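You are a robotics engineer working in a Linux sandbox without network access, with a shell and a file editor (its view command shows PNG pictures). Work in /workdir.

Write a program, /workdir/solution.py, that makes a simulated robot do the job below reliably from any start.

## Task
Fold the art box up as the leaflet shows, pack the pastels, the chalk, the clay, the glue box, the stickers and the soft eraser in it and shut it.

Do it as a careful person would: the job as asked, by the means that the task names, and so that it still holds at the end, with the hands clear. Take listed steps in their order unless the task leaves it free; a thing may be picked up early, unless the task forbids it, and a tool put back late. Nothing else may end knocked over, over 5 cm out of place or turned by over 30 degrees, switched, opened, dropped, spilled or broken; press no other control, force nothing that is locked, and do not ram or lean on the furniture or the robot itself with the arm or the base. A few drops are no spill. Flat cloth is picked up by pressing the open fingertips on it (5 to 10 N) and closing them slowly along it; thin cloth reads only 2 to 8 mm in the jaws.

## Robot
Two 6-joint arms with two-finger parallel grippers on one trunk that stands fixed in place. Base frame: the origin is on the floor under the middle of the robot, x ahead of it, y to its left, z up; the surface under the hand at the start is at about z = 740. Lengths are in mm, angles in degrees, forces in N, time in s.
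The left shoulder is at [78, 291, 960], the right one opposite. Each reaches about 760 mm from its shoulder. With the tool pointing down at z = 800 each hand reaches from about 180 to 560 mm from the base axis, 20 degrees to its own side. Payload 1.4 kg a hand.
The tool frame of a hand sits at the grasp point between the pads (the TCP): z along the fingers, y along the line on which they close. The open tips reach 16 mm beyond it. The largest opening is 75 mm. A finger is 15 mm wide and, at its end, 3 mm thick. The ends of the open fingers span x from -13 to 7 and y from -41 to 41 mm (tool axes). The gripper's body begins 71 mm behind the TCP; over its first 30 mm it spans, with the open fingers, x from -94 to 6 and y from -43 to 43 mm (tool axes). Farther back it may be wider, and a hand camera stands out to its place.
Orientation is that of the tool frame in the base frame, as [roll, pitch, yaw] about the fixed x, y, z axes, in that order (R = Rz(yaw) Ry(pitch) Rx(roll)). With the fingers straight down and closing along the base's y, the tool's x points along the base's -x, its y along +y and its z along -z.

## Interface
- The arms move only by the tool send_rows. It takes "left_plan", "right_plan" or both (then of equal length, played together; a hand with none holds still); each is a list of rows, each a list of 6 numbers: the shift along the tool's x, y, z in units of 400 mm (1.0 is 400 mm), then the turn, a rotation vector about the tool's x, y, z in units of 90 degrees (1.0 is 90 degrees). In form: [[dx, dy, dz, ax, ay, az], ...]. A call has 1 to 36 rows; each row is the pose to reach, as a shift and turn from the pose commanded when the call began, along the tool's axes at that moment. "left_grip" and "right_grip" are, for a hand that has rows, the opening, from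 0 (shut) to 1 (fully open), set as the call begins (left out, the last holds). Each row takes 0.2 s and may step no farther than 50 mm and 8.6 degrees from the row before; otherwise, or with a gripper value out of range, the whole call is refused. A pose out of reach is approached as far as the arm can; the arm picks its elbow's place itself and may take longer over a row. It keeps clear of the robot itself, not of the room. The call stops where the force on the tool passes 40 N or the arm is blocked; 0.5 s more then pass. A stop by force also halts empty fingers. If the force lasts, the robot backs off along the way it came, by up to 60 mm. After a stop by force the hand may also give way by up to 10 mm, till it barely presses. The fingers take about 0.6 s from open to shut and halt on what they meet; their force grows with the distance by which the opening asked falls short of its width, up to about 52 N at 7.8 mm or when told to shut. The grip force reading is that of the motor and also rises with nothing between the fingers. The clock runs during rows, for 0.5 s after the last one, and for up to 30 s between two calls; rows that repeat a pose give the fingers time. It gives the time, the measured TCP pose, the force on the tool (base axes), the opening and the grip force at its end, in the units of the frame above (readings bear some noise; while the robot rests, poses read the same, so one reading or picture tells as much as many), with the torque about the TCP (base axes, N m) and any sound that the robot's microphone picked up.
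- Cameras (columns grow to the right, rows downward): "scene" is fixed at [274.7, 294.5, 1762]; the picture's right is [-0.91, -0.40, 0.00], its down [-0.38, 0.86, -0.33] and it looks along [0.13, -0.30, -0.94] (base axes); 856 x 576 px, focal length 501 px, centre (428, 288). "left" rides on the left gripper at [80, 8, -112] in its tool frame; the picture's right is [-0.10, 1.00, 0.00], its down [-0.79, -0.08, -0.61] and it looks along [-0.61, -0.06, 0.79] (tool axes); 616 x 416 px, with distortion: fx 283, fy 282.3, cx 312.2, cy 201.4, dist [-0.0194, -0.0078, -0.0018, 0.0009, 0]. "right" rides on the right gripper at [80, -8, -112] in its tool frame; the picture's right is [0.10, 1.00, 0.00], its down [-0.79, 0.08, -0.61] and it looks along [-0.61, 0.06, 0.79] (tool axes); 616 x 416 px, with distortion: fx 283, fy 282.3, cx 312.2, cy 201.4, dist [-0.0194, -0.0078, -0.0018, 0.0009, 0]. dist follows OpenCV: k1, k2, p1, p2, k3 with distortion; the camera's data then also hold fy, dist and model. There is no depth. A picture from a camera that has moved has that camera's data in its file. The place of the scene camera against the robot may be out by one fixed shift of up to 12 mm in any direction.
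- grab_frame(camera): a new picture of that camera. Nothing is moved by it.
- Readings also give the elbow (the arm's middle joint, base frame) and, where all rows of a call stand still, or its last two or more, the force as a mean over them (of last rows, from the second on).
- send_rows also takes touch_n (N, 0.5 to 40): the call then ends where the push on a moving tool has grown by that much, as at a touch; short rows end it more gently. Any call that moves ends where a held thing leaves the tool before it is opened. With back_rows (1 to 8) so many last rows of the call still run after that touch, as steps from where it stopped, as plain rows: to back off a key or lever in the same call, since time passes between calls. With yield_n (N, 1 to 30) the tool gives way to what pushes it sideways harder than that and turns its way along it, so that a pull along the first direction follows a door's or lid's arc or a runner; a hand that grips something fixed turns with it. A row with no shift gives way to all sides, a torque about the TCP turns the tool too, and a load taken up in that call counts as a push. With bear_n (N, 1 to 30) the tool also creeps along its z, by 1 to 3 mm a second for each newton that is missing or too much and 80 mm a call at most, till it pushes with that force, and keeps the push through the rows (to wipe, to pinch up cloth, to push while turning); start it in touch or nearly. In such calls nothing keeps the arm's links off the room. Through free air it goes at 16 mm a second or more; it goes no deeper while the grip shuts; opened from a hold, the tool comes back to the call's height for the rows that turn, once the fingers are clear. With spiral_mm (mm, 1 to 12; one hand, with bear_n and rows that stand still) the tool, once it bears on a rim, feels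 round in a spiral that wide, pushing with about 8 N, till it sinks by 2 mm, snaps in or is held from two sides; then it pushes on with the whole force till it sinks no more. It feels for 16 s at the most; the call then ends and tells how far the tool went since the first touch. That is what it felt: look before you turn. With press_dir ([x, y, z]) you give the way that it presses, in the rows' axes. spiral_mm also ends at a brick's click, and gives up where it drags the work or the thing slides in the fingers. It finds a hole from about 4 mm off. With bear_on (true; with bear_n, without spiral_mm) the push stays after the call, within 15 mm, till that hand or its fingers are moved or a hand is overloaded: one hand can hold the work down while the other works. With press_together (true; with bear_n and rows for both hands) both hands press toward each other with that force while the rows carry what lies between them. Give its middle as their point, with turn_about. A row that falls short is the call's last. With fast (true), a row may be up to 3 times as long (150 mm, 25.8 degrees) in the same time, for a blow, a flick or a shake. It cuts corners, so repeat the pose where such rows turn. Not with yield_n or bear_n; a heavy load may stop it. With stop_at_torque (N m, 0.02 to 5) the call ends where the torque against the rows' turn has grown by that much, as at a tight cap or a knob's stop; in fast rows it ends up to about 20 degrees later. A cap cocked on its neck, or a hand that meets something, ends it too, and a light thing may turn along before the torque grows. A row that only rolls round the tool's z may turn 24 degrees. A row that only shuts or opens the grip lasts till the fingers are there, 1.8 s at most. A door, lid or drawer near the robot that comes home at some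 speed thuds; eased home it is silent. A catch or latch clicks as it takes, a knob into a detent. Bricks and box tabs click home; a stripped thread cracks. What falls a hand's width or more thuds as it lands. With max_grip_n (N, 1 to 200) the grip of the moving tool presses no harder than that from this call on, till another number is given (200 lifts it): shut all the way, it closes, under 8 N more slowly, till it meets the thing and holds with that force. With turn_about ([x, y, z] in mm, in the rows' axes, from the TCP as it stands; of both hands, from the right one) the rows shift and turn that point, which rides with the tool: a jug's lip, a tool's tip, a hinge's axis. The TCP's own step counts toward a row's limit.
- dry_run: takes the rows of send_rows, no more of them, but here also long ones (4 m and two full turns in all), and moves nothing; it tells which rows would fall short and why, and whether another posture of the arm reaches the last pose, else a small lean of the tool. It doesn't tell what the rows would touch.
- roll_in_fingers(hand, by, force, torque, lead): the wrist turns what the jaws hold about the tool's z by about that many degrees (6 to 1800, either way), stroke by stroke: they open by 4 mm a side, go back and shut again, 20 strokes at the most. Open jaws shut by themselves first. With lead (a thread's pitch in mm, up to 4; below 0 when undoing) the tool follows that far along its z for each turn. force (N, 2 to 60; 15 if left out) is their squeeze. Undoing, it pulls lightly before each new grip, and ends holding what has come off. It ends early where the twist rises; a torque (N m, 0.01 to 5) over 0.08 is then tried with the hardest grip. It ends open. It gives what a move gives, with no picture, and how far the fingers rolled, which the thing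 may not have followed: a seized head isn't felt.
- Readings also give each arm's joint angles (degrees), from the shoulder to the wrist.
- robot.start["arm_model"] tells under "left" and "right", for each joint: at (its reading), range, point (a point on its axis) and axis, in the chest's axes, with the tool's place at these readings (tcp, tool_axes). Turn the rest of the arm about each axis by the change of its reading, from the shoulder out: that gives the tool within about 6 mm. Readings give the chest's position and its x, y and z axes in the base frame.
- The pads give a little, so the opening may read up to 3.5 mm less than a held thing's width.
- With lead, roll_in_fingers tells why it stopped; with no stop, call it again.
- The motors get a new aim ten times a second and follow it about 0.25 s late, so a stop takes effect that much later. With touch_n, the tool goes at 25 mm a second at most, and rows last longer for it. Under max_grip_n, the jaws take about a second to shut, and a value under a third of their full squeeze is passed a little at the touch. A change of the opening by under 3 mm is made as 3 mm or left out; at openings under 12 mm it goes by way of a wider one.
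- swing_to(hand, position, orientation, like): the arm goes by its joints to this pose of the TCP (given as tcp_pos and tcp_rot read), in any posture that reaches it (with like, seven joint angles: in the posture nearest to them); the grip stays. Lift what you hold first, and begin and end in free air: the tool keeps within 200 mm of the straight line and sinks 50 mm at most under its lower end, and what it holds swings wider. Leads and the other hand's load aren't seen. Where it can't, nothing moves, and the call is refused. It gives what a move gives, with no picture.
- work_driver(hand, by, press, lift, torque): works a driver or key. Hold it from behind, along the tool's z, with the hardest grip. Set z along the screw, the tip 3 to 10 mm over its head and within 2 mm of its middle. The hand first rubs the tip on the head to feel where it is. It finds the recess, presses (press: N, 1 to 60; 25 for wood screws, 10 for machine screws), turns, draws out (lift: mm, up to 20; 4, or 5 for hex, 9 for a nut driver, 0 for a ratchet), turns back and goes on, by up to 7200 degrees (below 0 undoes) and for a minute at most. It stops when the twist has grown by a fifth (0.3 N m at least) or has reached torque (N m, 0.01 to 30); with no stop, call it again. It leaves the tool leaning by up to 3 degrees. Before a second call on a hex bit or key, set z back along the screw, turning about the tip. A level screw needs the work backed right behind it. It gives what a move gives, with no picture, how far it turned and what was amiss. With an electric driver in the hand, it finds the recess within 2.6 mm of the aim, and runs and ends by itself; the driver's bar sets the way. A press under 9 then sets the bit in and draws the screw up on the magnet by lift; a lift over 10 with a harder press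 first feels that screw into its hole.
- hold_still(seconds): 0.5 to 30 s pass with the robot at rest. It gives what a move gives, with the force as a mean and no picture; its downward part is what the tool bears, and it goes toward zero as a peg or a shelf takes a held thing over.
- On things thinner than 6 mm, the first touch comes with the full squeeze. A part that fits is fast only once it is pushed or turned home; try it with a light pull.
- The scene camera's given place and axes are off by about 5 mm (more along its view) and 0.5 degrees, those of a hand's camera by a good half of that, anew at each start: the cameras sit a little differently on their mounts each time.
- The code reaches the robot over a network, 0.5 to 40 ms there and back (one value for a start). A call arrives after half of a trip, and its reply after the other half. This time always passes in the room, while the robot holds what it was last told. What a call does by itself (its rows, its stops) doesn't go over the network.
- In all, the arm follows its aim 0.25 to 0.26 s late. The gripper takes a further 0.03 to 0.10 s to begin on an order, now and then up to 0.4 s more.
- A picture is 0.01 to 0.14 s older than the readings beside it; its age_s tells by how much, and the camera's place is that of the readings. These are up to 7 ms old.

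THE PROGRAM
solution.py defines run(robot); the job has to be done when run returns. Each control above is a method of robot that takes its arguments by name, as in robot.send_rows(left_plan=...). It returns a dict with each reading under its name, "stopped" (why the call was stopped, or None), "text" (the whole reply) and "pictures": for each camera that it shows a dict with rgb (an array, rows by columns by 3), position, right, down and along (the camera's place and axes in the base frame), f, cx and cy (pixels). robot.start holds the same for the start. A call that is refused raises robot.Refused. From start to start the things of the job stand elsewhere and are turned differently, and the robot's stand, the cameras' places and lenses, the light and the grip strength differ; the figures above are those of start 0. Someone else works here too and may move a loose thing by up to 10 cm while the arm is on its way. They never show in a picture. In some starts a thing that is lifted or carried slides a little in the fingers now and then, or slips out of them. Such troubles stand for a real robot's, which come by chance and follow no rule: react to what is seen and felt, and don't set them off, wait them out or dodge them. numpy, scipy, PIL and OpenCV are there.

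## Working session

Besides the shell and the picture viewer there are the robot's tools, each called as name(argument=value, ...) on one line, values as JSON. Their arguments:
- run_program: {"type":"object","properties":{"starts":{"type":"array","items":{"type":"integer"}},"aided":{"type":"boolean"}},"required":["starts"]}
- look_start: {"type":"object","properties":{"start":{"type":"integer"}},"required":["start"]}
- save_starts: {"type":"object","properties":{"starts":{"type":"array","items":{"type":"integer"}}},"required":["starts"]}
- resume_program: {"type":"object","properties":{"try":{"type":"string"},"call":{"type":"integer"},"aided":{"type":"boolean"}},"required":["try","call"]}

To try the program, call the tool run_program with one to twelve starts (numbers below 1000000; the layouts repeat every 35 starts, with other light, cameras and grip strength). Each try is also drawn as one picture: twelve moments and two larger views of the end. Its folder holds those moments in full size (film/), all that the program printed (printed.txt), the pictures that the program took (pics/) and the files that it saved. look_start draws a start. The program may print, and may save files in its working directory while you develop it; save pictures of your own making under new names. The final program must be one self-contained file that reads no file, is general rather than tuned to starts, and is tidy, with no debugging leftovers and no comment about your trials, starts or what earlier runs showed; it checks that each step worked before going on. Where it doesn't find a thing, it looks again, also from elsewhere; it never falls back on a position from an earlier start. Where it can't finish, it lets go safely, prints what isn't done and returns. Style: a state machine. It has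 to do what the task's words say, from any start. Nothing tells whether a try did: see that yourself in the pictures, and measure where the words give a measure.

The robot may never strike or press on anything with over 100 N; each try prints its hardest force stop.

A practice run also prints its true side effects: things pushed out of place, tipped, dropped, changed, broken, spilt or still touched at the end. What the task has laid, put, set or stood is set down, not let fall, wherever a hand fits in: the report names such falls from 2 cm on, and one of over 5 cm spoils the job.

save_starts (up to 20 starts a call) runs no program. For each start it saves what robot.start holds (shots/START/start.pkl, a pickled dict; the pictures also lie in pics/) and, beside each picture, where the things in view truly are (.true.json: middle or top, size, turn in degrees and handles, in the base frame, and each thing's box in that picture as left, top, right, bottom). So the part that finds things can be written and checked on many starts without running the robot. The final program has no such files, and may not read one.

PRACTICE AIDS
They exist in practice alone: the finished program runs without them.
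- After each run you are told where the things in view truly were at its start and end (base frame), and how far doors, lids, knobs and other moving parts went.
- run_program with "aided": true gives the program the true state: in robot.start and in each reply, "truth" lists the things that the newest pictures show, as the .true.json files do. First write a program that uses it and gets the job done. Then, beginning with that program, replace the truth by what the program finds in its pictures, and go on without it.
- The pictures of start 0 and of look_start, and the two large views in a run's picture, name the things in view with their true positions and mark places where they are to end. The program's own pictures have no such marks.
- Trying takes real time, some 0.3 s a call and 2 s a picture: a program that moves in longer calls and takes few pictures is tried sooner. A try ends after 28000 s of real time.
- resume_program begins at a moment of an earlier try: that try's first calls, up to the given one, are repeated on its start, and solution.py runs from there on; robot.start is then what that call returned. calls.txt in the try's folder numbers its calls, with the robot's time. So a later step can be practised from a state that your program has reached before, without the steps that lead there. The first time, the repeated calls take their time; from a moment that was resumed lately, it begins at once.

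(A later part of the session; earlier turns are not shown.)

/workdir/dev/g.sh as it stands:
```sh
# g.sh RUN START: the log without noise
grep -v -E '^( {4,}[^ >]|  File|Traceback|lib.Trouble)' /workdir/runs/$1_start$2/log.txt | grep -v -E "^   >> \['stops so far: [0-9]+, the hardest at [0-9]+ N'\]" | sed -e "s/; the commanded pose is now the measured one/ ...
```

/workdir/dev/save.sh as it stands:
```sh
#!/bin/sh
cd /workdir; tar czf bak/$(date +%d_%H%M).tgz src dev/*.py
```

run_program(starts=[2209,2212,2244,2247,2206,2210,2214,2215,2216,2221,2224,2226], aided=true)

```text
start 2209: the program ran to its end; ended at 1094 s after 603 calls; force stops 0; side effects: none; picture: runs/078_start2209/film.png
truly, at the start (base frame, mm): art box middle [420.0, -366.0, 741.0], turned -38.0 degrees; pastels middle [653.0, 64.0, 748.0], turned 143.0 degrees; art box inside top [421.0, -365.0, 743.0], turned -38.0 degrees; chalk middle [702.0, -84.0, 750.0], turned 128.0 degrees; clay middle [505.0, 8.0, 749.0], turned -29.0 degrees; glue box middle [88.0, -512.0, 750.0], turned -110.0 degrees; stickers middle [216.0, -611.0, 750.0], turned -5.0 degrees; soft eraser middle [337.0, -622.0, 748.0], turned -35.0 degrees; art box inner wall middle [315.0, -503.0, 741.0], turned to -0.0 degrees (shut 90.0, open 0.0); art box wall top middle [333.0, -480.0, 741.0], turned to -0.0 degrees (shut 90.0, open 0.0); art box front wall middle [351.0, -456.0, 741.0], turned to -0.0 degrees (shut 90.0, open 0.0); art box left front ear middle [250.0, -377.0, 741.0], turned to -0.0 degrees (shut 90.0, open 0.0); art box right front ear middle [453.0, -534.0, 741.0], turned to -0.0 degrees (shut 90.0, open 0.0); art box left side middle [319.0, -288.0, 741.0], turned to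 0.0 degrees (shut 90.0, open 0.0); art box right side middle [522.0, -445.0, 741.0], turned to 0.0 degrees (shut 90.0, open 0.0)
truly, at the end (base frame, mm): art box middle [423.0, -140.0, 741.0], turned 10.0 degrees; art box wall top middle [437.0, -222.0, 795.0], turned to 79.5 degrees (shut 90.0, open 0.0); art box front wall middle [437.0, -226.0, 768.0], turned to 89.6 degrees (shut 90.0, open 0.0); art box inner wall middle [436.0, -219.0, 770.0], turned to 99.6 degrees (shut 90.0, open 0.0); art box lid flap middle [435.0, -214.0, 768.0], turned to 85.9 degrees (shut 90.0, open 0.0); art box left side middle [322.0, -157.0, 768.0], turned to 89.7 degrees (shut 90.0, open 0.0); art box left lid wing middle [327.0, -152.0, 771.0], turned to 91.1 degrees (shut 90.0, open 0.0); art box lid middle [421.0, -133.0, 792.0], turned to 94.0 degrees (shut 90.0, open 0.0); art box right lid wing middle [517.0, -120.0, 771.0], turned to 91.4 degrees (shut 90.0, open 0.0); art box back wall middle [408.0, -54.0, 768.0], turned to 87.7 degrees (shut 90.0, open 0.0); art box right side middle [523.0, -123.0, 768.0], turned to 89.7 degrees (shut 90.0, open 0.0); art kit leaflet middle [743.0, -412.0, 873.0], turned -131.0 degrees
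truly, parts that move: art box inner wall turns from 90 (shut) to 0 (open) degrees: -0 at the start, -0 to 119.7 on the way, 99.6 at the end; art box wall top turns from 90 (shut) to 0 (open) degrees: -0 at the start, -0 to 97.4 on the way, 79.5 at the end; art box front wall turns from 90 (shut) to 0 (open) degrees: -0 at the start, -0 to 90.5 on the way, 89.6 at the end; art box left front ear turns from 90 (shut) to 0 (open) degrees: -0 at the start, -77.6 to 145.3 on the way, 89.8 at the end; art box right front ear turns from 90 (shut) to 0 (open) degrees: -0 at the start, -71.7 to 145.6 on the way, 89.6 at the end; art box left side turns from 90 (shut) to 0 (open) degrees: 0 at the start, -0.1 to 161.1 on the way, 89.7 at the end; art box right side turns from 90 (shut) to 0 (open) degrees: 0 at the start, 0 to 159.9 on the way, 89.7 at the end; art box left lid wing turns from 90 (shut) to 0 (open) degrees: 0 at the start, -0.1 to 155 on the way, 91.1 at the end

start 2212: the program ran to its end; ended at 1041 s after 581 calls; force stops 0; side effects: none; picture: runs/078_start2212/film.png
truly, at the start (base frame, mm): art box middle [358.0, -341.0, 741.0], turned -66.0 degrees; pastels middle [771.0, -144.0, 748.0], turned -113.0 degrees; art box inside top [360.0, -340.0, 743.0], turned -66.0 degrees; chalk middle [713.0, 35.0, 750.0], turned -68.0 degrees; clay middle [643.0, -70.0, 749.0], turned -38.0 degrees; glue box middle [379.0, -687.0, 750.0], turned -41.0 degrees; stickers middle [67.0, -482.0, 750.0], turned 125.0 degrees; soft eraser middle [321.0, -582.0, 748.0], turned 133.0 degrees; art box right front ear middle [307.0, -503.0, 741.0], turned to -0.0 degrees (shut 90.0, open 0.0); art box front wall middle [255.0, -387.0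, 741.0], turned to -0.0 degrees (shut 90.0, open 0.0); art box wall top middle [227.0, -399.0, 741.0], turned to -0.0 degrees (shut 90.0, open 0.0); art box right side middle [410.0, -458.0, 741.0], turned to 0.0 degrees (shut 90.0, open 0.0); art box inner wall middle [200.0, -410.0, 741.0], turned to -0.0 degrees (shut 90.0, open 0.0); art box right back ear middle [513.0, -413.0, 741.0], turned to 0.0 degrees (shut 90.0, open 0.0); art box left front ear middle [204.0, -269.0, 741.0], turned to -0.0 degrees (shut 90.0, open 0.0); art box back wall middle [462.0, -295.0, 741.0], turned to -0.0 degrees (shut 90.0, open 0.0)
truly, at the end (base frame, mm): art box middle [422.0, -161.0, 741.0], turned -6.0 degrees; art box wall top middle [413.0, -244.0, 795.0], turned to 85.2 degrees (shut 90.0, open 0.0); art box front wall middle [413.0, -247.0, 768.0], turned to 89.5 degrees (shut 90.0, open 0.0); art box inner wall middle [414.0, -240.0, 769.0], turned to 94.0 degrees (shut 90.0, open 0.0); art box lid flap middle [414.0, -236.0, 766.0], turned to 85.2 degrees (shut 90.0, open 0.0); art box lid middle [423.0, -154.0, 791.0], turned to 94.6 degrees (shut 90.0, open 0.0); art box left side middle [321.0, -151.0, 768.0], turned to 89.7 degrees (shut 90.0, open 0.0); art box left lid wing middle [325.0, -147.0, 770.0], turned to 88.2 degrees (shut 90.0, open 0.0); art box left back ear middle [359.0, -71.0, 768.0], turned to 89.5 degrees (shut 90.0, open 0.0); art box right side middle [523.0, -172.0, 768.0], turned to 89.7 degrees (shut 90.0, open 0.0); art box back wall middle [431.0, -74.0, 768.0], turned to 87.7 degrees (shut 90.0, open 0.0); art kit leaflet middle [646.0, -574.0, 873.0], turned -139.0 degrees
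truly, parts that move: art box right front ear turns from 90 (shut) to 0 (open) degrees: -0 at the start, -75.2 to 145.6 on the way, 89.6 at the end; art box front wall turns from 90 (shut) to 0 (open) degrees: -0 at the start, -0 to 90.5 on the way, 89.5 at the end; art box wall top turns from 90 (shut) to 0 (open) degrees: -0 at the start, -0 to 97.4 on the way, 85.2 at the end; art box right side turns from 90 (shut) to 0 (open) degrees: 0 at the start, 0 to 160.6 on the way, 89.7 at the end; art box inner wall turns from 90 (shut) to 0 (open) degrees: -0 at the start, -0 to 120.1 on the way, 94 at the end; art box right back ear turns from 90 (shut) to 0 (open) degrees: 0 at the start, -75.2 to 172 on the way, 89.9 at the end; art box left front ear turns from 90 (shut) to 0 (open) degrees: -0 at the start, -78.5 to 145.3 on the way, 89.6 at the end; art box back wall turns from 90 (shut) to 0 (open) degrees: -0 at the start, -2.2 to 90.5 on the way, 87.7 at the end

start 2244: the program ran to its end; ended at 1101 s after 614 calls; force stops 0; side effects: none; picture: runs/078_start2244/film.png
truly, at the start (base frame, mm): art box middle [420.0, -366.0, 741.0], turned -38.0 degrees; pastels middle [653.0, 64.0, 748.0], turned 143.0 degrees; art box inside top [421.0, -365.0, 743.0], turned -38.0 degrees; chalk middle [702.0, -84.0, 750.0], turned 128.0 degrees; clay middle [505.0, 8.0, 749.0], turned -29.0 degrees; glue box middle [88.0, -512.0, 750.0], turned -110.0 degrees; stickers middle [216.0, -611.0, 750.0], turned -5.0 degrees; soft eraser middle [337.0, -622.0, 748.0], turned -35.0 degrees; art box left front ear middle [250.0, -377.0, 741.0], turned to -0.0 degrees (shut 90.0, open 0.0); art box left side middle [319.0, -288.0, 741.0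], turned to 0.0 degrees (shut 90.0, open 0.0); art box front wall middle [351.0, -456.0, 741.0], turned to -0.0 degrees (shut 90.0, open 0.0); art box wall top middle [333.0, -480.0, 741.0], turned to -0.0 degrees (shut 90.0, open 0.0); art box inner wall middle [315.0, -503.0, 741.0], turned to -0.0 degrees (shut 90.0, open 0.0); art box left back ear middle [388.0, -199.0, 741.0], turned to 0.0 degrees (shut 90.0, open 0.0); art box right front ear middle [453.0, -534.0, 741.0], turned to -0.0 degrees (shut 90.0, open 0.0); art box back wall middle [489.0, -277.0, 741.0], turned to -0.0 degrees (shut 90.0, open 0.0)
truly, at the end (base frame, mm): art box wall top middle [438.0, -221.0, 795.0], turned to 87.7 degrees (shut 90.0, open 0.0); art box front wall middle [439.0, -224.0, 768.0], turned to 89.5 degrees (shut 90.0, open 0.0); art box inner wall middle [438.0, -217.0, 769.0], turned to 91.5 degrees (shut 90.0, open 0.0); art box lid flap middle [437.0, -213.0, 767.0], turned to 85.7 degrees (shut 90.0, open 0.0); art box left side middle [325.0, -155.0, 768.0], turned to 89.7 degrees (shut 90.0, open 0.0); art box left lid wing middle [329.0, -150.0, 771.0], turned to 90.9 degrees (shut 90.0, open 0.0); art box lid middle [424.0, -132.0, 792.0], turned to 94.1 degrees (shut 90.0, open 0.0); art box right lid wing middle [519.0, -119.0, 771.0], turned to 91.8 degrees (shut 90.0, open 0.0); art box back wall middle [411.0, -52.0, 768.0], turned to 87.7 degrees (shut 90.0, open 0.0); art box right side middle [525.0, -122.0, 768.0], turned to 89.7 degrees (shut 90.0, open 0.0); art kit leaflet middle [743.0, -412.0, 873.0], turned -131.0 degrees
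truly, parts that move: art box left front ear turns from 90 (shut) to 0 (open) degrees: -0 at the start, -77.8 to 145.1 on the way, 89.9 at the end; art box left side turns from 90 (shut) to 0 (open) degrees: 0 at the start, -0.2 to 161 on the way, 89.7 at the end; art box front wall turns from 90 (shut) to 0 (open) degrees: -0 at the start, -0 to 90.5 on the way, 89.5 at the end; art box wall top turns from 90 (shut) to 0 (open) degrees: -0 at the start, -0 to 97.4 on the way, 87.7 at the end; art box inner wall turns from 90 (shut) to 0 (open) degrees: -0 at the start, -0 to 120 on the way, 91.5 at the end; art box left back ear turns from 90 (shut) to 0 (open) degrees: 0 at the start, -77.8 to 172 on the way, 89.5 at the end; art box right front ear turns from 90 (shut) to 0 (open) degrees: -0 at the start, -70.7 to 145.9 on the way, 89.6 at the end; art box back wall turns from 90 (shut) to 0 (open) degrees: -0 at the start, -2.1 to 90.5 on the way, 87.7 at the end

start 2247: the program ran to its end; ended at 1131 s after 631 calls; force stops 0; side effects: none; picture: runs/078_start2247/film.png
truly, at the start (base frame, mm): art box middle [358.0, -341.0, 741.0], turned -66.0 degrees; pastels middle [771.0, -144.0, 748.0], turned -113.0 degrees; art box inside top [360.0, -340.0, 743.0], turned -66.0 degrees; chalk middle [713.0, 35.0, 750.0], turned -68.0 degrees; clay middle [643.0, -70.0, 749.0], turned -38.0 degrees; glue box middle [379.0, -687.0, 750.0], turned -41.0 degrees; stickers middle [67.0, -482.0, 750.0], turned 125.0 degrees; soft eraser middle [321.0, -582.0, 748.0], turned 133.0 degrees; art box front wall middle [255.0, -387.0, 741.0], turned to -0.0 degrees (shut 90.0, open 0.0); art box wall top middle [227.0, -399.0, 741.0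], turned to -0.0 degrees (shut 90.0, open 0.0); art box inner wall middle [200.0, -410.0, 741.0], turned to -0.0 degrees (shut 90.0, open 0.0); art box right front ear middle [307.0, -503.0, 741.0], turned to -0.0 degrees (shut 90.0, open 0.0); art box right side middle [410.0, -458.0, 741.0], turned to 0.0 degrees (shut 90.0, open 0.0); art box left front ear middle [204.0, -269.0, 741.0], turned to -0.0 degrees (shut 90.0, open 0.0); art box left side middle [306.0, -224.0, 741.0], turned to 0.0 degrees (shut 90.0, open 0.0); art box back wall middle [462.0, -295.0, 741.0], turned to -0.0 degrees (shut 90.0, open 0.0)
truly, at the end (base frame, mm): art box middle [397.0, -161.0, 741.0], turned 0.0 degrees; art box inside top [397.0, -159.0, 743.0], turned 0.0 degrees; art box wall top middle [397.0, -245.0, 795.0], turned to 85.2 degrees (shut 90.0, open 0.0); art box front wall middle [397.0, -248.0, 768.0], turned to 89.5 degrees (shut 90.0, open 0.0); art box inner wall middle [397.0, -241.0, 769.0], turned to 94.0 degrees (shut 90.0, open 0.0); art box lid flap middle [397.0, -236.0, 766.0], turned to 85.2 degrees (shut 90.0, open 0.0); art box lid middle [397.0, -154.0, 791.0], turned to 94.6 degrees (shut 90.0, open 0.0); art box left side middle [295.0, -162.0, 768.0], turned to 89.8 degrees (shut 90.0, open 0.0); art box left lid wing middle [299.0, -157.0, 770.0], turned to 88.5 degrees (shut 90.0, open 0.0); art box right lid wing middle [494.0, -156.0, 770.0], turned to 88.3 degrees (shut 90.0, open 0.0); art box right side middle [498.0, -161.0, 768.0], turned to 89.7 degrees (shut 90.0, open 0.0); art box back wall middle [396.0, -74.0, 768.0], turned to 87.7 degrees (shut 90.0, open 0.0); art kit leaflet middle [638.0, -572.0, 873.0], turned -140.0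 degrees
truly, parts that move: art box front wall turns from 90 (shut) to 0 (open) degrees: -0 at the start, -0 to 90.5 on the way, 89.5 at the end; art box wall top turns from 90 (shut) to 0 (open) degrees: -0 at the start, -0 to 97.2 on the way, 85.2 at the end; art box inner wall turns from 90 (shut) to 0 (open) degrees: -0 at the start, -0 to 119.9 on the way, 94 at the end; art box right front ear turns from 90 (shut) to 0 (open) degrees: -0 at the start, -77.4 to 145.8 on the way, 89.6 at the end; art box right side turns from 90 (shut) to 0 (open) degrees: 0 at the start, 0 to 161 on the way, 89.7 at the end; art box left front ear turns from 90 (shut) to 0 (open) degrees: -0 at the start, -78.6 to 145 on the way, 89.6 at the end; art box left side turns from 90 (shut) to 0 (open) degrees: 0 at the start, -0.1 to 161.2 on the way, 89.8 at the end; art box back wall turns from 90 (shut) to 0 (open) degrees: -0 at the start, -2 to 90.5 on the way, 87.7 at the end

start 2206: the program ran to its end; ended at 854 s after 461 calls; force stops 0; side effects: none; picture: runs/078_start2206/film.png
truly, at the start (base frame, mm): art box middle [451.0, -93.0, 741.0], turned -18.0 degrees; pastels middle [402.0, 380.0, 748.0], turned -176.0 degrees; art box inside top [452.0, -92.0, 743.0], turned -18.0 degrees; chalk middle [520.0, 353.0, 750.0], turned -43.0 degrees; clay middle [404.0, 477.0, 749.0], turned 125.0 degrees; glue box middle [311.0, -371.0, 750.0], turned -176.0 degrees; stickers middle [406.0, -365.0, 750.0], turned 68.0 degrees; soft eraser middle [561.0, -368.0, 748.0], turned -144.0 degrees; art box left front ear middle [294.0, -160.0, 741.0], turned to -0.0 degrees (shut 90.0, open 0.0); art box left side middle [329.0, -53.0, 741.0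], turned to 0.0 degrees (shut 90.0, open 0.0); art box front wall middle [416.0, -201.0, 741.0], turned to -0.0 degrees (shut 90.0, open 0.0); art box wall top middle [406.0, -229.0, 741.0], turned to -0.0 degrees (shut 90.0, open 0.0); art box inner wall middle [397.0, -257.0, 741.0], turned to -0.0 degrees (shut 90.0, open 0.0); art box left back ear middle [365.0, 54.0, 741.0], turned to 0.0 degrees (shut 90.0, open 0.0); art box left lid wing middle [410.0, 157.0, 741.0], turned to 0.0 degrees (shut 90.0, open 0.0); art box back wall middle [486.0, 14.0, 741.0], turned to -0.0 degrees (shut 90.0, open 0.0)
truly, at the end (base frame, mm): art box inside top [372.0, -40.0, 743.0], turned 9.0 degrees; art box wall top middle [386.0, -124.0, 795.0], turned to 79.0 degrees (shut 90.0, open 0.0); art box front wall middle [386.0, -127.0, 768.0], turned to 89.6 degrees (shut 90.0, open 0.0); art box inner wall middle [385.0, -120.0, 770.0], turned to 100.1 degrees (shut 90.0, open 0.0); art box lid flap middle [384.0, -115.0, 768.0], turned to 85.9 degrees (shut 90.0, open 0.0); art box left side middle [272.0, -58.0, 768.0], turned to 89.9 degrees (shut 90.0, open 0.0); art box left lid wing middle [275.0, -53.0, 771.0], turned to 88.1 degrees (shut 90.0, open 0.0); art box lid middle [371.0, -34.0, 792.0], turned to 93.9 degrees (shut 90.0, open 0.0); art box back wall middle [358.0, 45.0, 768.0], turned to 87.7 degrees (shut 90.0, open 0.0); art box right lid wing middle [468.0, -21.0, 771.0], turned to 88.1 degrees (shut 90.0, open 0.0); art box right side middle [472.0, -25.0, 768.0], turned to 89.7 degrees (shut 90.0, open 0.0)
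truly, parts that move: art box left front ear turns from 90 (shut) to 0 (open) degrees: -0 at the start, -76.3 to 144.9 on the way, 89.6 at the end; art box left side turns from 90 (shut) to 0 (open) degrees: 0 at the start, 0 to 160.6 on the way, 89.9 at the end; art box front wall turns from 90 (shut) to 0 (open) degrees: -0 at the start, -0 to 90.5 on the way, 89.6 at the end; art box wall top turns from 90 (shut) to 0 (open) degrees: -0 at the start, -0 to 96.4 on the way, 79 at the end; art box inner wall turns from 90 (shut) to 0 (open) degrees: -0 at the start, -0 to 120.1 on the way, 100.1 at the end; art box left back ear turns from 90 (shut) to 0 (open) degrees: 0 at the start, -76.3 to 172 on the way, 89.5 at the end; art box left lid wing turns from 90 (shut) to 0 (open) degrees: 0 at the start, 0 to 149.8 on the way, 88.1 at the end; art box back wall turns from 90 (shut) to 0 (open) degrees: -0 at the start, -0.3 to 90.5 on the way, 87.7 at the end

start 2210: the program ran to its end; ended at 918 s after 504 calls; force stops 0; side effects: none; picture: runs/078_start2210/film.png
truly, at the start (base frame, mm): art box middle [386.0, -16.0, 741.0], turned 12.0 degrees; pastels middle [308.0, 534.0, 748.0], turned 38.0 degrees; art box inside top [386.0, -14.0, 743.0], turned 12.0 degrees; chalk middle [392.0, 419.0, 750.0], turned -82.0 degrees; clay middle [587.0, 338.0, 749.0], turned -77.0 degrees; glue box middle [357.0, -349.0, 750.0], turned 40.0 degrees; stickers middle [542.0, -322.0, 750.0], turned -97.0 degrees; soft eraser middle [304.0, -258.0, 748.0], turned -74.0 degrees; art box left front ear middle [285.0, -153.0, 741.0], turned to -0.0 degrees (shut 90.0, open 0.0); art box left side middle [261.0, -43.0, 741.0], turned to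 0.0 degrees (shut 90.0, open 0.0); art box front wall middle [411.0, -126.0, 741.0], turned to -0.0 degrees (shut 90.0, open 0.0); art box wall top middle [417.0, -155.0, 741.0], turned to -0.0 degrees (shut 90.0, open 0.0); art box inner wall middle [423.0, -184.0, 741.0], turned to -0.0 degrees (shut 90.0, open 0.0); art box left back ear middle [237.0, 67.0, 741.0], turned to 0.0 degrees (shut 90.0, open 0.0); art box back wall middle [362.0, 95.0, 741.0], turned to -0.0 degrees (shut 90.0, open 0.0); art box right front ear middle [535.0, -98.0, 741.0], turned to -0.0 degrees (shut 90.0, open 0.0)
truly, at the end (base frame, mm): art box inside top [373.0, -35.0, 743.0], turned 9.0 degrees; art box wall top middle [386.0, -119.0, 795.0], turned to 78.8 degrees (shut 90.0, open 0.0); art box front wall middle [387.0, -123.0, 768.0], turned to 89.6 degrees (shut 90.0, open 0.0); art box inner wall middle [386.0, -116.0, 770.0], turned to 100.3 degrees (shut 90.0, open 0.0); art box lid flap middle [385.0, -111.0, 766.0], turned to 85.2 degrees (shut 90.0, open 0.0); art box back wall middle [359.0, 50.0, 768.0], turned to 87.7 degrees (shut 90.0, open 0.0); art box left side middle [273.0, -53.0, 768.0], turned to 89.7 degrees (shut 90.0, open 0.0); art box left lid wing middle [276.0, -48.0, 770.0], turned to 88.1 degrees (shut 90.0, open 0.0); art box lid middle [372.0, -30.0, 791.0], turned to 94.6 degrees (shut 90.0, open 0.0); art box right lid wing middle [468.0, -17.0, 770.0], turned to 88.1 degrees (shut 90.0, open 0.0); art box right side middle [473.0, -20.0, 768.0], turned to 89.7 degrees (shut 90.0, open 0.0)
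truly, parts that move: art box left front ear turns from 90 (shut) to 0 (open) degrees: -0 at the start, -78.6 to 145.1 on the way, 89.6 at the end; art box left side turns from 90 (shut) to 0 (open) degrees: 0 at the start, 0 to 161.2 on the way, 89.7 at the end; art box front wall turns from 90 (shut) to 0 (open) degrees: -0 at the start, -0 to 90.5 on the way, 89.6 at the end; art box wall top turns from 90 (shut) to 0 (open) degrees: -0 at the start, -0 to 97.2 on the way, 78.8 at the end; art box inner wall turns from 90 (shut) to 0 (open) degrees: -0 at the start, -0 to 120.3 on the way, 100.3 at the end; art box left back ear turns from 90 (shut) to 0 (open) degrees: 0 at the start, -78.6 to 172 on the way, 89.5 at the end; art box back wall turns from 90 (shut) to 0 (open) degrees: -0 at the start, -0.9 to 90.5 on the way, 87.7 at the end; art box right front ear turns from 90 (shut) to 0 (open) degrees: -0 at the start, -70 to 145.4 on the way, 89.6 at the end

start 2214: the program ran to its end; ended at 888 s after 476 calls; force stops 0; side effects: none; picture: runs/078_start2214/film.png
truly, at the start (base frame, mm): art box middle [484.0, -66.0, 741.0], turned -27.0 degrees; pastels middle [411.0, 366.0, 748.0], turned -98.0 degrees; art box inside top [485.0, -64.0, 743.0], turned -27.0 degrees; chalk middle [622.0, 353.0, 750.0], turned -157.0 degrees; clay middle [399.0, 245.0, 749.0], turned -18.0 degrees; glue box middle [431.0, -383.0, 750.0], turned 58.0 degrees; stickers middle [698.0, -311.0, 750.0], turned -88.0 degrees; soft eraser middle [597.0, -404.0, 748.0], turned 5.0 degrees; art box left back ear middle [420.0, 92.0, 741.0], turned to 0.0 degrees (shut 90.0, open 0.0); art box left front ear middle [319.0, -109.0, 741.0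], turned to -0.0 degrees (shut 90.0, open 0.0); art box left side middle [370.0, -8.0, 741.0], turned to 0.0 degrees (shut 90.0, open 0.0); art box wall top middle [420.0, -194.0, 741.0], turned to -0.0 degrees (shut 90.0, open 0.0); art box inner wall middle [407.0, -220.0, 741.0], turned to -0.0 degrees (shut 90.0, open 0.0); art box left lid wing middle [479.0, 188.0, 741.0], turned to 0.0 degrees (shut 90.0, open 0.0); art box front wall middle [434.0, -167.0, 741.0], turned to -0.0 degrees (shut 90.0, open 0.0); art box back wall middle [535.0, 36.0, 741.0], turned to -0.0 degrees (shut 90.0, open 0.0)
truly, at the end (base frame, mm): art box wall top middle [410.0, -119.0, 795.0], turned to 78.2 degrees (shut 90.0, open 0.0); art box front wall middle [410.0, -123.0, 768.0], turned to 89.6 degrees (shut 90.0, open 0.0); art box inner wall middle [409.0, -116.0, 770.0], turned to 100.8 degrees (shut 90.0, open 0.0); art box lid flap middle [408.0, -111.0, 766.0], turned to 85.3 degrees (shut 90.0, open 0.0); art box left side middle [295.0, -55.0, 768.0], turned to 89.7 degrees (shut 90.0, open 0.0); art box back wall middle [380.0, 49.0, 768.0], turned to 87.7 degrees (shut 90.0, open 0.0); art box left lid wing middle [298.0, -50.0, 770.0], turned to 88.3 degrees (shut 90.0, open 0.0); art box lid middle [394.0, -30.0, 791.0], turned to 94.6 degrees (shut 90.0, open 0.0); art box right lid wing middle [490.0, -16.0, 770.0], turned to 88.3 degrees (shut 90.0, open 0.0); art box right side middle [495.0, -19.0, 768.0], turned to 89.7 degrees (shut 90.0, open 0.0)
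truly, parts that move: art box left back ear turns from 90 (shut) to 0 (open) degrees: 0 at the start, -77.4 to 172 on the way, 89.5 at the end; art box left front ear turns from 90 (shut) to 0 (open) degrees: -0 at the start, -77.4 to 145 on the way, 89.6 at the end; art box left side turns from 90 (shut) to 0 (open) degrees: 0 at the start, 0 to 160.9 on the way, 89.7 at the end; art box wall top turns from 90 (shut) to 0 (open) degrees: -0 at the start, -0 to 96.8 on the way, 78.2 at the end; art box inner wall turns from 90 (shut) to 0 (open) degrees: -0 at the start, -0 to 119.9 on the way, 100.8 at the end; art box left lid wing turns from 90 (shut) to 0 (open) degrees: 0 at the start, 0 to 150.5 on the way, 88.3 at the end; art box front wall turns from 90 (shut) to 0 (open) degrees: -0 at the start, -0 to 90.5 on the way, 89.6 at the end; art box back wall turns from 90 (shut) to 0 (open) degrees: -0 at the start, -2.1 to 90.5 on the way, 87.7 at the end

start 2215: the program ran to its end; ended at 1936 s after 880 calls; force stops 0; side effects: none; picture: runs/078_start2215/film.png
truly, at the start (base frame, mm): art box middle [413.0, -158.0, 741.0], turned 36.0 degrees; pastels middle [297.0, 263.0, 748.0], turned 66.0 degrees; art box inside top [412.0, -157.0, 743.0], turned 36.0 degrees; chalk middle [615.0, 295.0, 750.0], turned -178.0 degrees; clay middle [410.0, 275.0, 749.0], turned -19.0 degrees; glue box middle [354.0, -446.0, 750.0], turned -178.0 degrees; stickers middle [443.0, -480.0, 750.0], turned -166.0 degrees; soft eraser middle [526.0, -393.0, 748.0], turned 113.0 degrees; art box lid middle [281.0, 20.0, 741.0], turned to -0.0 degrees (shut 90.0, open 0.0); art box lid flap middle [220.0, 104.0, 741.0], turned to 0.0 degrees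 (shut 90.0, open 0.0); art box right lid wing middle [374.0, 93.0, 741.0], turned to 0.0 degrees (shut 90.0, open 0.0); art box left lid wing middle [185.0, -47.0, 741.0], turned to 0.0 degrees (shut 90.0, open 0.0); art box back wall middle [345.0, -67.0, 741.0], turned to -0.0 degrees (shut 90.0, open 0.0); art box right back ear middle [449.0, 8.0, 741.0], turned to 0.0 degrees (shut 90.0, open 0.0); art box left back ear middle [243.0, -143.0, 741.0], turned to 0.0 degrees (shut 90.0, open 0.0); art box left front ear middle [376.0, -325.0, 741.0], turned to -0.0 degrees (shut 90.0, open 0.0)
truly, at the end (base frame, mm): art box middle [372.0, -130.0, 741.0], turned 10.0 degrees; pastels middle [335.0, -104.0, 751.0], turned 10.0 degrees; art box inside top [372.0, -129.0, 743.0], turned 10.0 degrees; chalk middle [332.0, -103.0, 770.0], turned -170.0 degrees; clay middle [451.0, 497.0, 749.0], turned -180.0 degrees; glue box middle [416.0, -123.0, 753.0], turned 99.0 degrees; stickers middle [416.0, -127.0, 773.0], turned 99.0 degrees; soft eraser middle [527.0, -398.0, 748.0], turned 90.0 degrees; art box lid flap middle [325.0, 147.0, 849.0], turned to 76.2 degrees (shut 90.0, open 0.0); art box wall top middle [386.0, -213.0, 795.0], turned to 83.4 degrees (shut 90.0, open 0.0); art box front wall middle [387.0, -216.0, 768.0], turned to 89.5 degrees (shut 90.0, open 0.0); art box inner wall middle [385.0, -209.0, 769.0], turned to 95.8 degrees (shut 90.0, open 0.0); art box right front ear middle [457.0, -200.0, 768.0], turned to 89.6 degrees (shut 90.0, open 0.0); art box left side middle [272.0, -148.0, 768.0], turned to 89.2 degrees (shut 90.0, open 0.0); art box right lid wing middle [434.0, 88.0, 815.0], turned to 88.8 degrees (shut 90.0, open 0.0);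 art box lid middle [337.0, 77.0, 795.0], turned to -0.5 degrees (shut 90.0, open 0.0)
truly, parts that move: art box lid turns from 90 (shut) to 0 (open) degrees: -0 at the start, -0.9 to 11.1 on the way, -0.5 at the end; art box lid flap turns from 90 (shut) to 0 (open) degrees: 0 at the start, -0.4 to 148.7 on the way, 76.2 at the end; art box right lid wing turns from 90 (shut) to 0 (open) degrees: 0 at the start, -0.2 to 151.1 on the way, 88.8 at the end; art box left lid wing turns from 90 (shut) to 0 (open) degrees: 0 at the start, 0 to 155 on the way, 91.3 at the end; art box back wall turns from 90 (shut) to 0 (open) degrees: -0 at the start, -2.1 to 28 on the way, 23.8 at the end; art box right back ear turns from 90 (shut) to 0 (open) degrees: 0 at the start, -73.2 to 172 on the way, 90.4 at the end; art box left back ear turns from 90 (shut) to 0 (open) degrees: 0 at the start, -77.4 to 172 on the way, 90.1 at the end; art box left front ear turns from 90 (shut) to 0 (open) degrees: -0 at the start, -39 to 145.6 on the way, 89.6 at the end

start 2216: the program ran to its end; ended at 826 s after 442 calls; force stops 0; side effects: none; picture: runs/078_start2216/film.png
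truly, at the start (base frame, mm): art box middle [510.0, -111.0, 741.0], turned -23.0 degrees; pastels middle [383.0, 380.0, 748.0], turned 157.0 degrees; art box inside top [510.0, -110.0, 743.0], turned -23.0 degrees; chalk middle [523.0, 324.0, 750.0], turned 163.0 degrees; clay middle [714.0, 280.0, 749.0], turned 130.0 degrees; glue box middle [399.0, -425.0, 750.0], turned 20.0 degrees; stickers middle [594.0, -390.0, 750.0], turned 37.0 degrees; soft eraser middle [737.0, -361.0, 748.0], turned -50.0 degrees; art box left front ear middle [348.0, -165.0, 741.0], turned to -0.0 degrees (shut 90.0, open 0.0); art box left side middle [392.0, -61.0, 741.0], turned to 0.0 degrees (shut 90.0, open 0.0); art box front wall middle [465.0, -216.0, 741.0], turned to -0.0 degrees (shut 90.0, open 0.0); art box wall top middle [453.0, -243.0, 741.0], turned to -0.0 degrees (shut 90.0, open 0.0); art box inner wall middle [442.0, -270.0, 741.0], turned to -0.0 degrees (shut 90.0, open 0.0); art box left back ear middle [436.0, 42.0, 741.0], turned to 0.0 degrees (shut 90.0, open 0.0); art box back wall middle [554.0, -7.0, 741.0], turned to -0.0 degrees (shut 90.0, open 0.0); art box right front ear middle [583.0, -265.0, 741.0], turned to -0.0 degrees (shut 90.0, open 0.0)
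truly, at the end (base frame, mm): art box wall top middle [413.0, -127.0, 795.0], turned to 80.4 degrees (shut 90.0, open 0.0); art box front wall middle [413.0, -130.0, 768.0], turned to 89.5 degrees (shut 90.0, open 0.0); art box inner wall middle [412.0, -123.0, 770.0], turned to 98.7 degrees (shut 90.0, open 0.0); art box lid flap middle [411.0, -118.0, 767.0], turned to 85.8 degrees (shut 90.0, open 0.0); art box left side middle [298.0, -61.0, 768.0], turned to 89.7 degrees (shut 90.0, open 0.0); art box left lid wing middle [302.0, -56.0, 771.0], turned to 88.2 degrees (shut 90.0, open 0.0); art box lid middle [397.0, -37.0, 792.0], turned to 94.0 degrees (shut 90.0, open 0.0); art box back wall middle [384.0, 42.0, 768.0], turned to 87.7 degrees (shut 90.0, open 0.0); art box right lid wing middle [493.0, -24.0, 771.0], turned to 91.4 degrees (shut 90.0, open 0.0); art box right side middle [499.0, -27.0, 768.0], turned to 89.7 degrees (shut 90.0, open 0.0)
truly, parts that move: art box left front ear turns from 90 (shut) to 0 (open) degrees: -0 at the start, -76.3 to 145 on the way, 89.6 at the end; art box left side turns from 90 (shut) to 0 (open) degrees: 0 at the start, 0 to 160.6 on the way, 89.7 at the end; art box front wall turns from 90 (shut) to 0 (open) degrees: -0 at the start, -0 to 90.5 on the way, 89.5 at the end; art box wall top turns from 90 (shut) to 0 (open) degrees: -0 at the start, -0 to 95.3 on the way, 80.4 at the end; art box inner wall turns from 90 (shut) to 0 (open) degrees: -0 at the start, -0 to 120.5 on the way, 98.7 at the end; art box left back ear turns from 90 (shut) to 0 (open) degrees: 0 at the start, -76.3 to 172 on the way, 89.6 at the end; art box back wall turns from 90 (shut) to 0 (open) degrees: -0 at the start, -0.4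 to 90.5 on the way, 87.7 at the end; art box right front ear turns from 90 (shut) to 0 (open) degrees: -0 at the start, -51.9 to 145.1 on the way, 89.6 at the end

start 2221: the program ran to its end; ended at 1169 s after 747 calls; force stops 0; side effects: none; picture: runs/078_start2221/film.png
truly, at the start (base frame, mm): art box middle [413.0, -116.0, 741.0], turned 26.0 degrees; pastels middle [370.0, 312.0, 748.0], turned -41.0 degrees; art box inside top [413.0, -114.0, 743.0], turned 26.0 degrees; chalk middle [500.0, 343.0, 750.0], turned 82.0 degrees; clay middle [652.0, 404.0, 749.0], turned -50.0 degrees; glue box middle [652.0, -415.0, 750.0], turned 164.0 degrees; stickers middle [485.0, -396.0, 750.0], turned 83.0 degrees; soft eraser middle [301.0, -321.0, 748.0], turned 56.0 degrees; art box left side middle [298.0, -172.0, 741.0], turned to 0.0 degrees (shut 90.0, open 0.0); art box left front ear middle [347.0, -273.0, 741.0], turned to -0.0 degrees (shut 90.0, open 0.0); art box front wall middle [463.0, -218.0, 741.0], turned to -0.0 degrees (shut 90.0, open 0.0); art box wall top middle [476.0, -244.0, 741.0], turned to -0.0 degrees (shut 90.0, open 0.0); art box left back ear middle [249.0, -70.0, 741.0], turned to 0.0 degrees (shut 90.0, open 0.0); art box inner wall middle [489.0, -271.0, 741.0], turned to -0.0 degrees (shut 90.0, open 0.0); art box back wall middle [364.0, -14.0, 741.0], turned to -0.0 degrees (shut 90.0, open 0.0); art box right side middle [529.0, -60.0, 741.0], turned to 0.0 degrees (shut 90.0, open 0.0)
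truly, at the end (base frame, mm): art box wall top middle [435.0, -172.0, 795.0], turned to 78.5 degrees (shut 90.0, open 0.0); art box front wall middle [435.0, -175.0, 768.0], turned to 89.6 degrees (shut 90.0, open 0.0); art box inner wall middle [434.0, -168.0, 770.0], turned to 100.6 degrees (shut 90.0, open 0.0); art box lid flap middle [433.0, -163.0, 768.0], turned to 86.0 degrees (shut 90.0, open 0.0); art box left side middle [321.0, -105.0, 768.0], turned to 89.7 degrees (shut 90.0, open 0.0); art box left lid wing middle [326.0, -100.0, 772.0], turned to 91.2 degrees (shut 90.0, open 0.0); art box lid middle [420.0, -82.0, 792.0], turned to 93.8 degrees (shut 90.0, open 0.0); art box right lid wing middle [516.0, -70.0, 772.0], turned to 91.1 degrees (shut 90.0, open 0.0); art box right side middle [522.0, -73.0, 768.0], turned to 89.7 degrees (shut 90.0, open 0.0); art box back wall middle [408.0, -3.0, 768.0], turned to 87.7 degrees (shut 90.0, open 0.0)
truly, parts that move: art box left side turns from 90 (shut) to 0 (open) degrees: 0 at the start, 0 to 161.2 on the way, 89.7 at the end; art box left front ear turns from 90 (shut) to 0 (open) degrees: -0 at the start, -78.5 to 144.5 on the way, 89.6 at the end; art box front wall turns from 90 (shut) to 0 (open) degrees: -0 at the start, -0 to 90.5 on the way, 89.6 at the end; art box wall top turns from 90 (shut) to 0 (open) degrees: -0 at the start, -0 to 96.5 on the way, 78.5 at the end; art box left back ear turns from 90 (shut) to 0 (open) degrees: 0 at the start, -78.5 to 172 on the way, 89.9 at the end; art box inner wall turns from 90 (shut) to 0 (open) degrees: -0 at the start, -0 to 120.4 on the way, 100.6 at the end; art box back wall turns from 90 (shut) to 0 (open) degrees: -0 at the start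, -2.1 to 90.5 on the way, 87.7 at the end; art box right side turns from 90 (shut) to 0 (open) degrees: 0 at the start, 0 to 160.8 on the way, 89.7 at the end

start 2224: the program ran to its end; ended at 945 s after 529 calls; force stops 0; side effects: none; picture: runs/078_start2224/film.png
truly, at the start (base frame, mm): art box middle [503.0, -105.0, 741.0], turned -13.0 degrees; pastels middle [371.0, 359.0, 748.0], turned 46.0 degrees; art box inside top [503.0, -103.0, 743.0], turned -13.0 degrees; chalk middle [490.0, 315.0, 750.0], turned -165.0 degrees; clay middle [389.0, 228.0, 749.0], turned 109.0 degrees; glue box middle [514.0, -483.0, 750.0], turned -155.0 degrees; stickers middle [756.0, -469.0, 750.0], turned -60.0 degrees; soft eraser middle [618.0, -385.0, 748.0], turned 51.0 degrees; art box left back ear middle [404.0, 34.0, 741.0], turned to 0.0 degrees (shut 90.0, open 0.0); art box left side middle [378.0, -76.0, 741.0], turned to 0.0 degrees (shut 90.0, open 0.0); art box left lid wing middle [439.0, 140.0, 741.0], turned to 0.0 degrees (shut 90.0, open 0.0); art box left front ear middle [353.0, -186.0, 741.0], turned to -0.0 degrees (shut 90.0, open 0.0); art box back wall middle [528.0, 5.0, 741.0], turned to -0.0 degrees (shut 90.0, open 0.0); art box lid middle [553.0, 111.0, 741.0], turned to 0.0 degrees (shut 90.0, open 0.0); art box inner wall middle [464.0, -273.0, 741.0], turned to -0.0 degrees (shut 90.0, open 0.0); art box wall top middle [471.0, -244.0, 741.0], turned to -0.0 degrees (shut 90.0, open 0.0)
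truly, at the end (base frame, mm): art box middle [397.0, -67.0, 741.0], turned 10.0 degrees; art box wall top middle [411.0, -149.0, 795.0], turned to 82.4 degrees (shut 90.0, open 0.0); art box front wall middle [412.0, -152.0, 768.0], turned to 89.5 degrees (shut 90.0, open 0.0); art box inner wall middle [411.0, -145.0, 769.0], turned to 96.8 degrees (shut 90.0, open 0.0); art box lid flap middle [410.0, -141.0, 769.0], turned to 86.2 degrees (shut 90.0, open 0.0); art box left side middle [297.0, -83.0, 768.0], turned to 89.7 degrees (shut 90.0, open 0.0); art box left lid wing middle [301.0, -79.0, 772.0], turned to 90.5 degrees (shut 90.0, open 0.0); art box lid middle [396.0, -60.0, 793.0], turned to 93.6 degrees (shut 90.0, open 0.0); art box back wall middle [383.0, 20.0, 768.0], turned to 87.7 degrees (shut 90.0, open 0.0); art box right lid wing middle [493.0, -46.0, 772.0], turned to 88.5 degrees (shut 90.0, open 0.0); art box right side middle [498.0, -50.0, 768.0], turned to 89.7 degrees (shut 90.0, open 0.0)
truly, parts that move: art box left back ear turns from 90 (shut) to 0 (open) degrees: 0 at the start, -77.7 to 172 on the way, 89.5 at the end; art box left side turns from 90 (shut) to 0 (open) degrees: 0 at the start, -0.1 to 161 on the way, 89.7 at the end; art box left lid wing turns from 90 (shut) to 0 (open) degrees: 0 at the start, -0.2 to 154.2 on the way, 90.5 at the end; art box left front ear turns from 90 (shut) to 0 (open) degrees: -0 at the start, -77.8 to 145.2 on the way, 89.6 at the end; art box back wall turns from 90 (shut) to 0 (open) degrees: -0 at the start, -2.1 to 90.5 on the way, 87.7 at the end; art box lid turns from 90 (shut) to 0 (open) degrees: 0 at the start, -1.3 to 94.5 on the way, 93.6 at the end; art box inner wall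 turns from 90 (shut) to 0 (open) degrees: -0 at the start, -0 to 120.3 on the way, 96.8 at the end; art box wall top turns from 90 (shut) to 0 (open) degrees: -0 at the start, -0 to 97.4 on the way, 82.4 at the end

start 2226: the program ran to its end; ended at 1014 s after 559 calls; force stops 0; side effects: none; picture: runs/078_start2226/film.png
truly, at the start (base frame, mm): art box middle [521.0, -101.0, 741.0], turned 13.0 degrees; pastels middle [505.0, 368.0, 748.0], turned 43.0 degrees; art box inside top [520.0, -100.0, 743.0], turned 13.0 degrees; chalk middle [744.0, 279.0, 750.0], turned 37.0 degrees; clay middle [345.0, 253.0, 749.0], turned 27.0 degrees; glue box middle [631.0, -330.0, 750.0], turned -28.0 degrees; stickers middle [392.0, -435.0, 750.0], turned 151.0 degrees; soft eraser middle [316.0, -442.0, 748.0], turned 58.0 degrees; art box left side middle [396.0, -131.0, 741.0], turned to 0.0 degrees (shut 90.0, open 0.0); art box left front ear middle [423.0, -241.0, 741.0], turned to -0.0 degrees (shut 90.0, open 0.0); art box left lid wing middle [354.0, 90.0, 741.0], turned to 0.0 degrees (shut 90.0, open 0.0); art box left back ear middle [370.0, -22.0, 741.0], turned to 0.0 degrees (shut 90.0, open 0.0); art box lid middle [469.0, 114.0, 741.0], turned to 0.0 degrees (shut 90.0, open 0.0); art box front wall middle [547.0, -211.0, 741.0], turned to -0.0 degrees (shut 90.0, open 0.0); art box lid flap middle [445.0, 215.0, 741.0], turned to 0.0 degrees (shut 90.0, open 0.0); art box wall top middle [554.0, -240.0, 741.0], turned to -0.0 degrees (shut 90.0, open 0.0)
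truly, at the end (base frame, mm): art box inside top [374.0, -39.0, 743.0], turned 9.0 degrees; art box wall top middle [387.0, -123.0, 795.0], turned to 85.2 degrees (shut 90.0, open 0.0); art box front wall middle [387.0, -127.0, 768.0], turned to 89.5 degrees (shut 90.0, open 0.0); art box inner wall middle [386.0, -120.0, 769.0], turned to 94.0 degrees (shut 90.0, open 0.0); art box lid flap middle [385.0, -115.0, 766.0], turned to 85.2 degrees (shut 90.0, open 0.0); art box left side middle [274.0, -56.0, 768.0], turned to 89.7 degrees (shut 90.0, open 0.0); art box left lid wing middle [278.0, -51.0, 770.0], turned to 90.8 degrees (shut 90.0, open 0.0); art box lid middle [373.0, -34.0, 791.0], turned to 94.5 degrees (shut 90.0, open 0.0); art box back wall middle [361.0, 46.0, 768.0], turned to 87.8 degrees (shut 90.0, open 0.0); art box right lid wing middle [470.0, -22.0, 770.0], turned to 88.1 degrees (shut 90.0, open 0.0); art box right side middle [475.0, -26.0, 768.0], turned to 89.7 degrees (shut 90.0, open 0.0)
truly, parts that move: art box left side turns from 90 (shut) to 0 (open) degrees: 0 at the start, 0 to 161.1 on the way, 89.7 at the end; art box left front ear turns from 90 (shut) to 0 (open) degrees: -0 at the start, -77.9 to 144.4 on the way, 89.6 at the end; art box left lid wing turns from 90 (shut) to 0 (open) degrees: 0 at the start, -0.1 to 154.8 on the way, 90.8 at the end; art box left back ear turns from 90 (shut) to 0 (open) degrees: 0 at the start, -77.9 to 172 on the way, 89.6 at the end; art box lid turns from 90 (shut) to 0 (open) degrees: 0 at the start, -1.1 to 94.6 on the way, 94.5 at the end; art box front wall turns from 90 (shut) to 0 (open) degrees: -0 at the start, -0 to 90.5 on the way, 89.5 at the end; art box lid flap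 turns from 90 (shut) to 0 (open) degrees: 0 at the start, -0.8 to 148.8 on the way, 85.2 at the end; art box wall top turns from 90 (shut) to 0 (open) degrees: -0 at the start, -0 to 97.4 on the way, 85.2 at the end
```

```bash
cd /workdir; sh dev/save.sh; grep -H "PRINT" runs/078_*/log.txt | grep -v "folded up, packed" | sed 's#runs/078_start##; s#/log.txt:PRINT##' | cut -c1-130; echo; sh dev/g.sh 078 2215 130 | sed -n '/^== set_box/,$p' | grep -v "^  \(at\|lifted\|put:\|evidence\|OFF\|CLOSE\|found\)" | head -48;  sh dev/g.sh 078 2215 130 | tail -3
```

```text
2215 pack: an arm was stopped in row 5 (left hand): the held thing left the tool; the commanded pose is now the measured one
2215 Not done: the box is not shut.
2215 Not packed: clay, soft eraser.
2221 pack: the pastels does not come into the hand
2221 pack: the pastels does not come into the hand
2224 pack: an arm was stopped in row 5 (left hand): the held thing left the tool; the commanded pose is now the measured one
2226 plan_work: an arm was stopped in row 5 (left hand): the held thing left the tool; the commanded pose is now the measured one

== set_box at call 357, 692 s, cpu 4.0
plan 9 (array([ 370., -130.]), 10)
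SNAP 29 back 0.89 [ 370. -131.] 9 err [-0.4  0.2 -0.3] tilt 0 inner=93/96 back=24
== pack at call 362, 699 s, cpu 1.4
SNAP 30 look 0.89 [ 370. -131.] 9 err [-0.2 -0.  -0.6] tilt 0 inner=93/96
  pick pastels left [1.7 0.3]
CARRY depth 89 78 125 top 184
  put pastels [3.4 0.3]
== pack at call 385, 734 s, cpu 1.5
SNAP 31 look 0.86 [ 370. -130.] 9 err [ 0.2  0.6 -0.6] tilt 0 
  pick chalk left [1.1 0.1]
   >> ['stopped in row 5 (left hand): the held thing left the tool']
PRINT pack: an arm was stopped in row 5 (left hand): the held thing left the tool
== recover at call 398, 749 s, cpu 0.9
SNAP 32 look 0.87 [ 371. -130.] 9 err [ 0.1  0.7 -0.4] tilt 0 inner=92/96
== pack at call 411, 762 s, cpu 0.7
SNAP 33 look 0.84 [ 371. -130.] 10 err [ 0.8  0.5 -0.4] tilt 0 inner=92/96
  pick chalk left [1.  0.6]
CARRY depth 398 123 123 top 141
  put chalk [3.3 0.2]
== pack at call 430, 789 s, cpu 1.1
SNAP 34 look 0.87 [ 371. -130.] 10 err [ 0.8  0.5 -0.5] tilt 0 inner=92/96
  pick glue box right [2.1 0.1]
CARRY depth 149 149 213 top 122
  put glue box [3.6 1. ]
== pack at call 451, 819 s, cpu 1.2
SNAP 35 look 0.88 [ 371. -131.] 9 err [ 0.3 -0.2 -0.5] tilt 0 inner=93/96
  pick stickers right [1.2 0.8]
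CARRY depth 230 175 210 top 121
  put stickers [2.9 1.3]
== pack at call 471, 846 s, cpu 1.3
SNAP 36 look 0.87 [ 371. -130.] 9 err [-0.   0.2 -0.5] tilt 0 inner=93/96
draw clay [406. 357.] [442. 492.]
  pick clay left [0.7 1. ]
  poked: l tip [111.4 467.7  16.9] err [ 0.5 -0.3  0.7] [ 0.  -0.2 -0. ] F [0.3 0.8 9.8] w 0.0
  drawn: l tip [122.1 491.8  16.8] err [1.5 2.5 0.7] [ 0.6 -0.2 -0.1] F [-0.3 -1.9 10.7] w 0.0
  drawn: l tip [142.3 535.2  16.5] err [2.4 3.4 0.4] [ 1.1 -0.7 -0.3] F [-1.2 -2.7  9.5] w 0.0
  drawn: l tip [171.3 598.2  16. ] err [ 2.4  2.7 -0. ] [ 0.7 -0.9 -0.2] F [-1.2 -2.3  9.8] w 0.0
  drawn clay [ 0.6 16.9]
  pick clay left [2.1 1. ]
CARRY depth 235 231 244 top 79
  put clay [3.1 0.1]
== pack at call 505, 958 s, cpu 79.9
SNAP 37 look 0.83 [ 371. -130.] 10 err [ 0.8  0.1 -0.4] tilt 0 inner=93/96
  pick soft eraser right [0.5 0.9]
CARRY depth 320 320 324 top 79
  put soft eraser [3.6 1.6]
== pack at call 526, 1013 s, cpu 30.9
PRINT Not done: the box is not shut.
PRINT Not packed: clay, soft eraser.
== None at call 880, 1936 s, cpu 0.0
```

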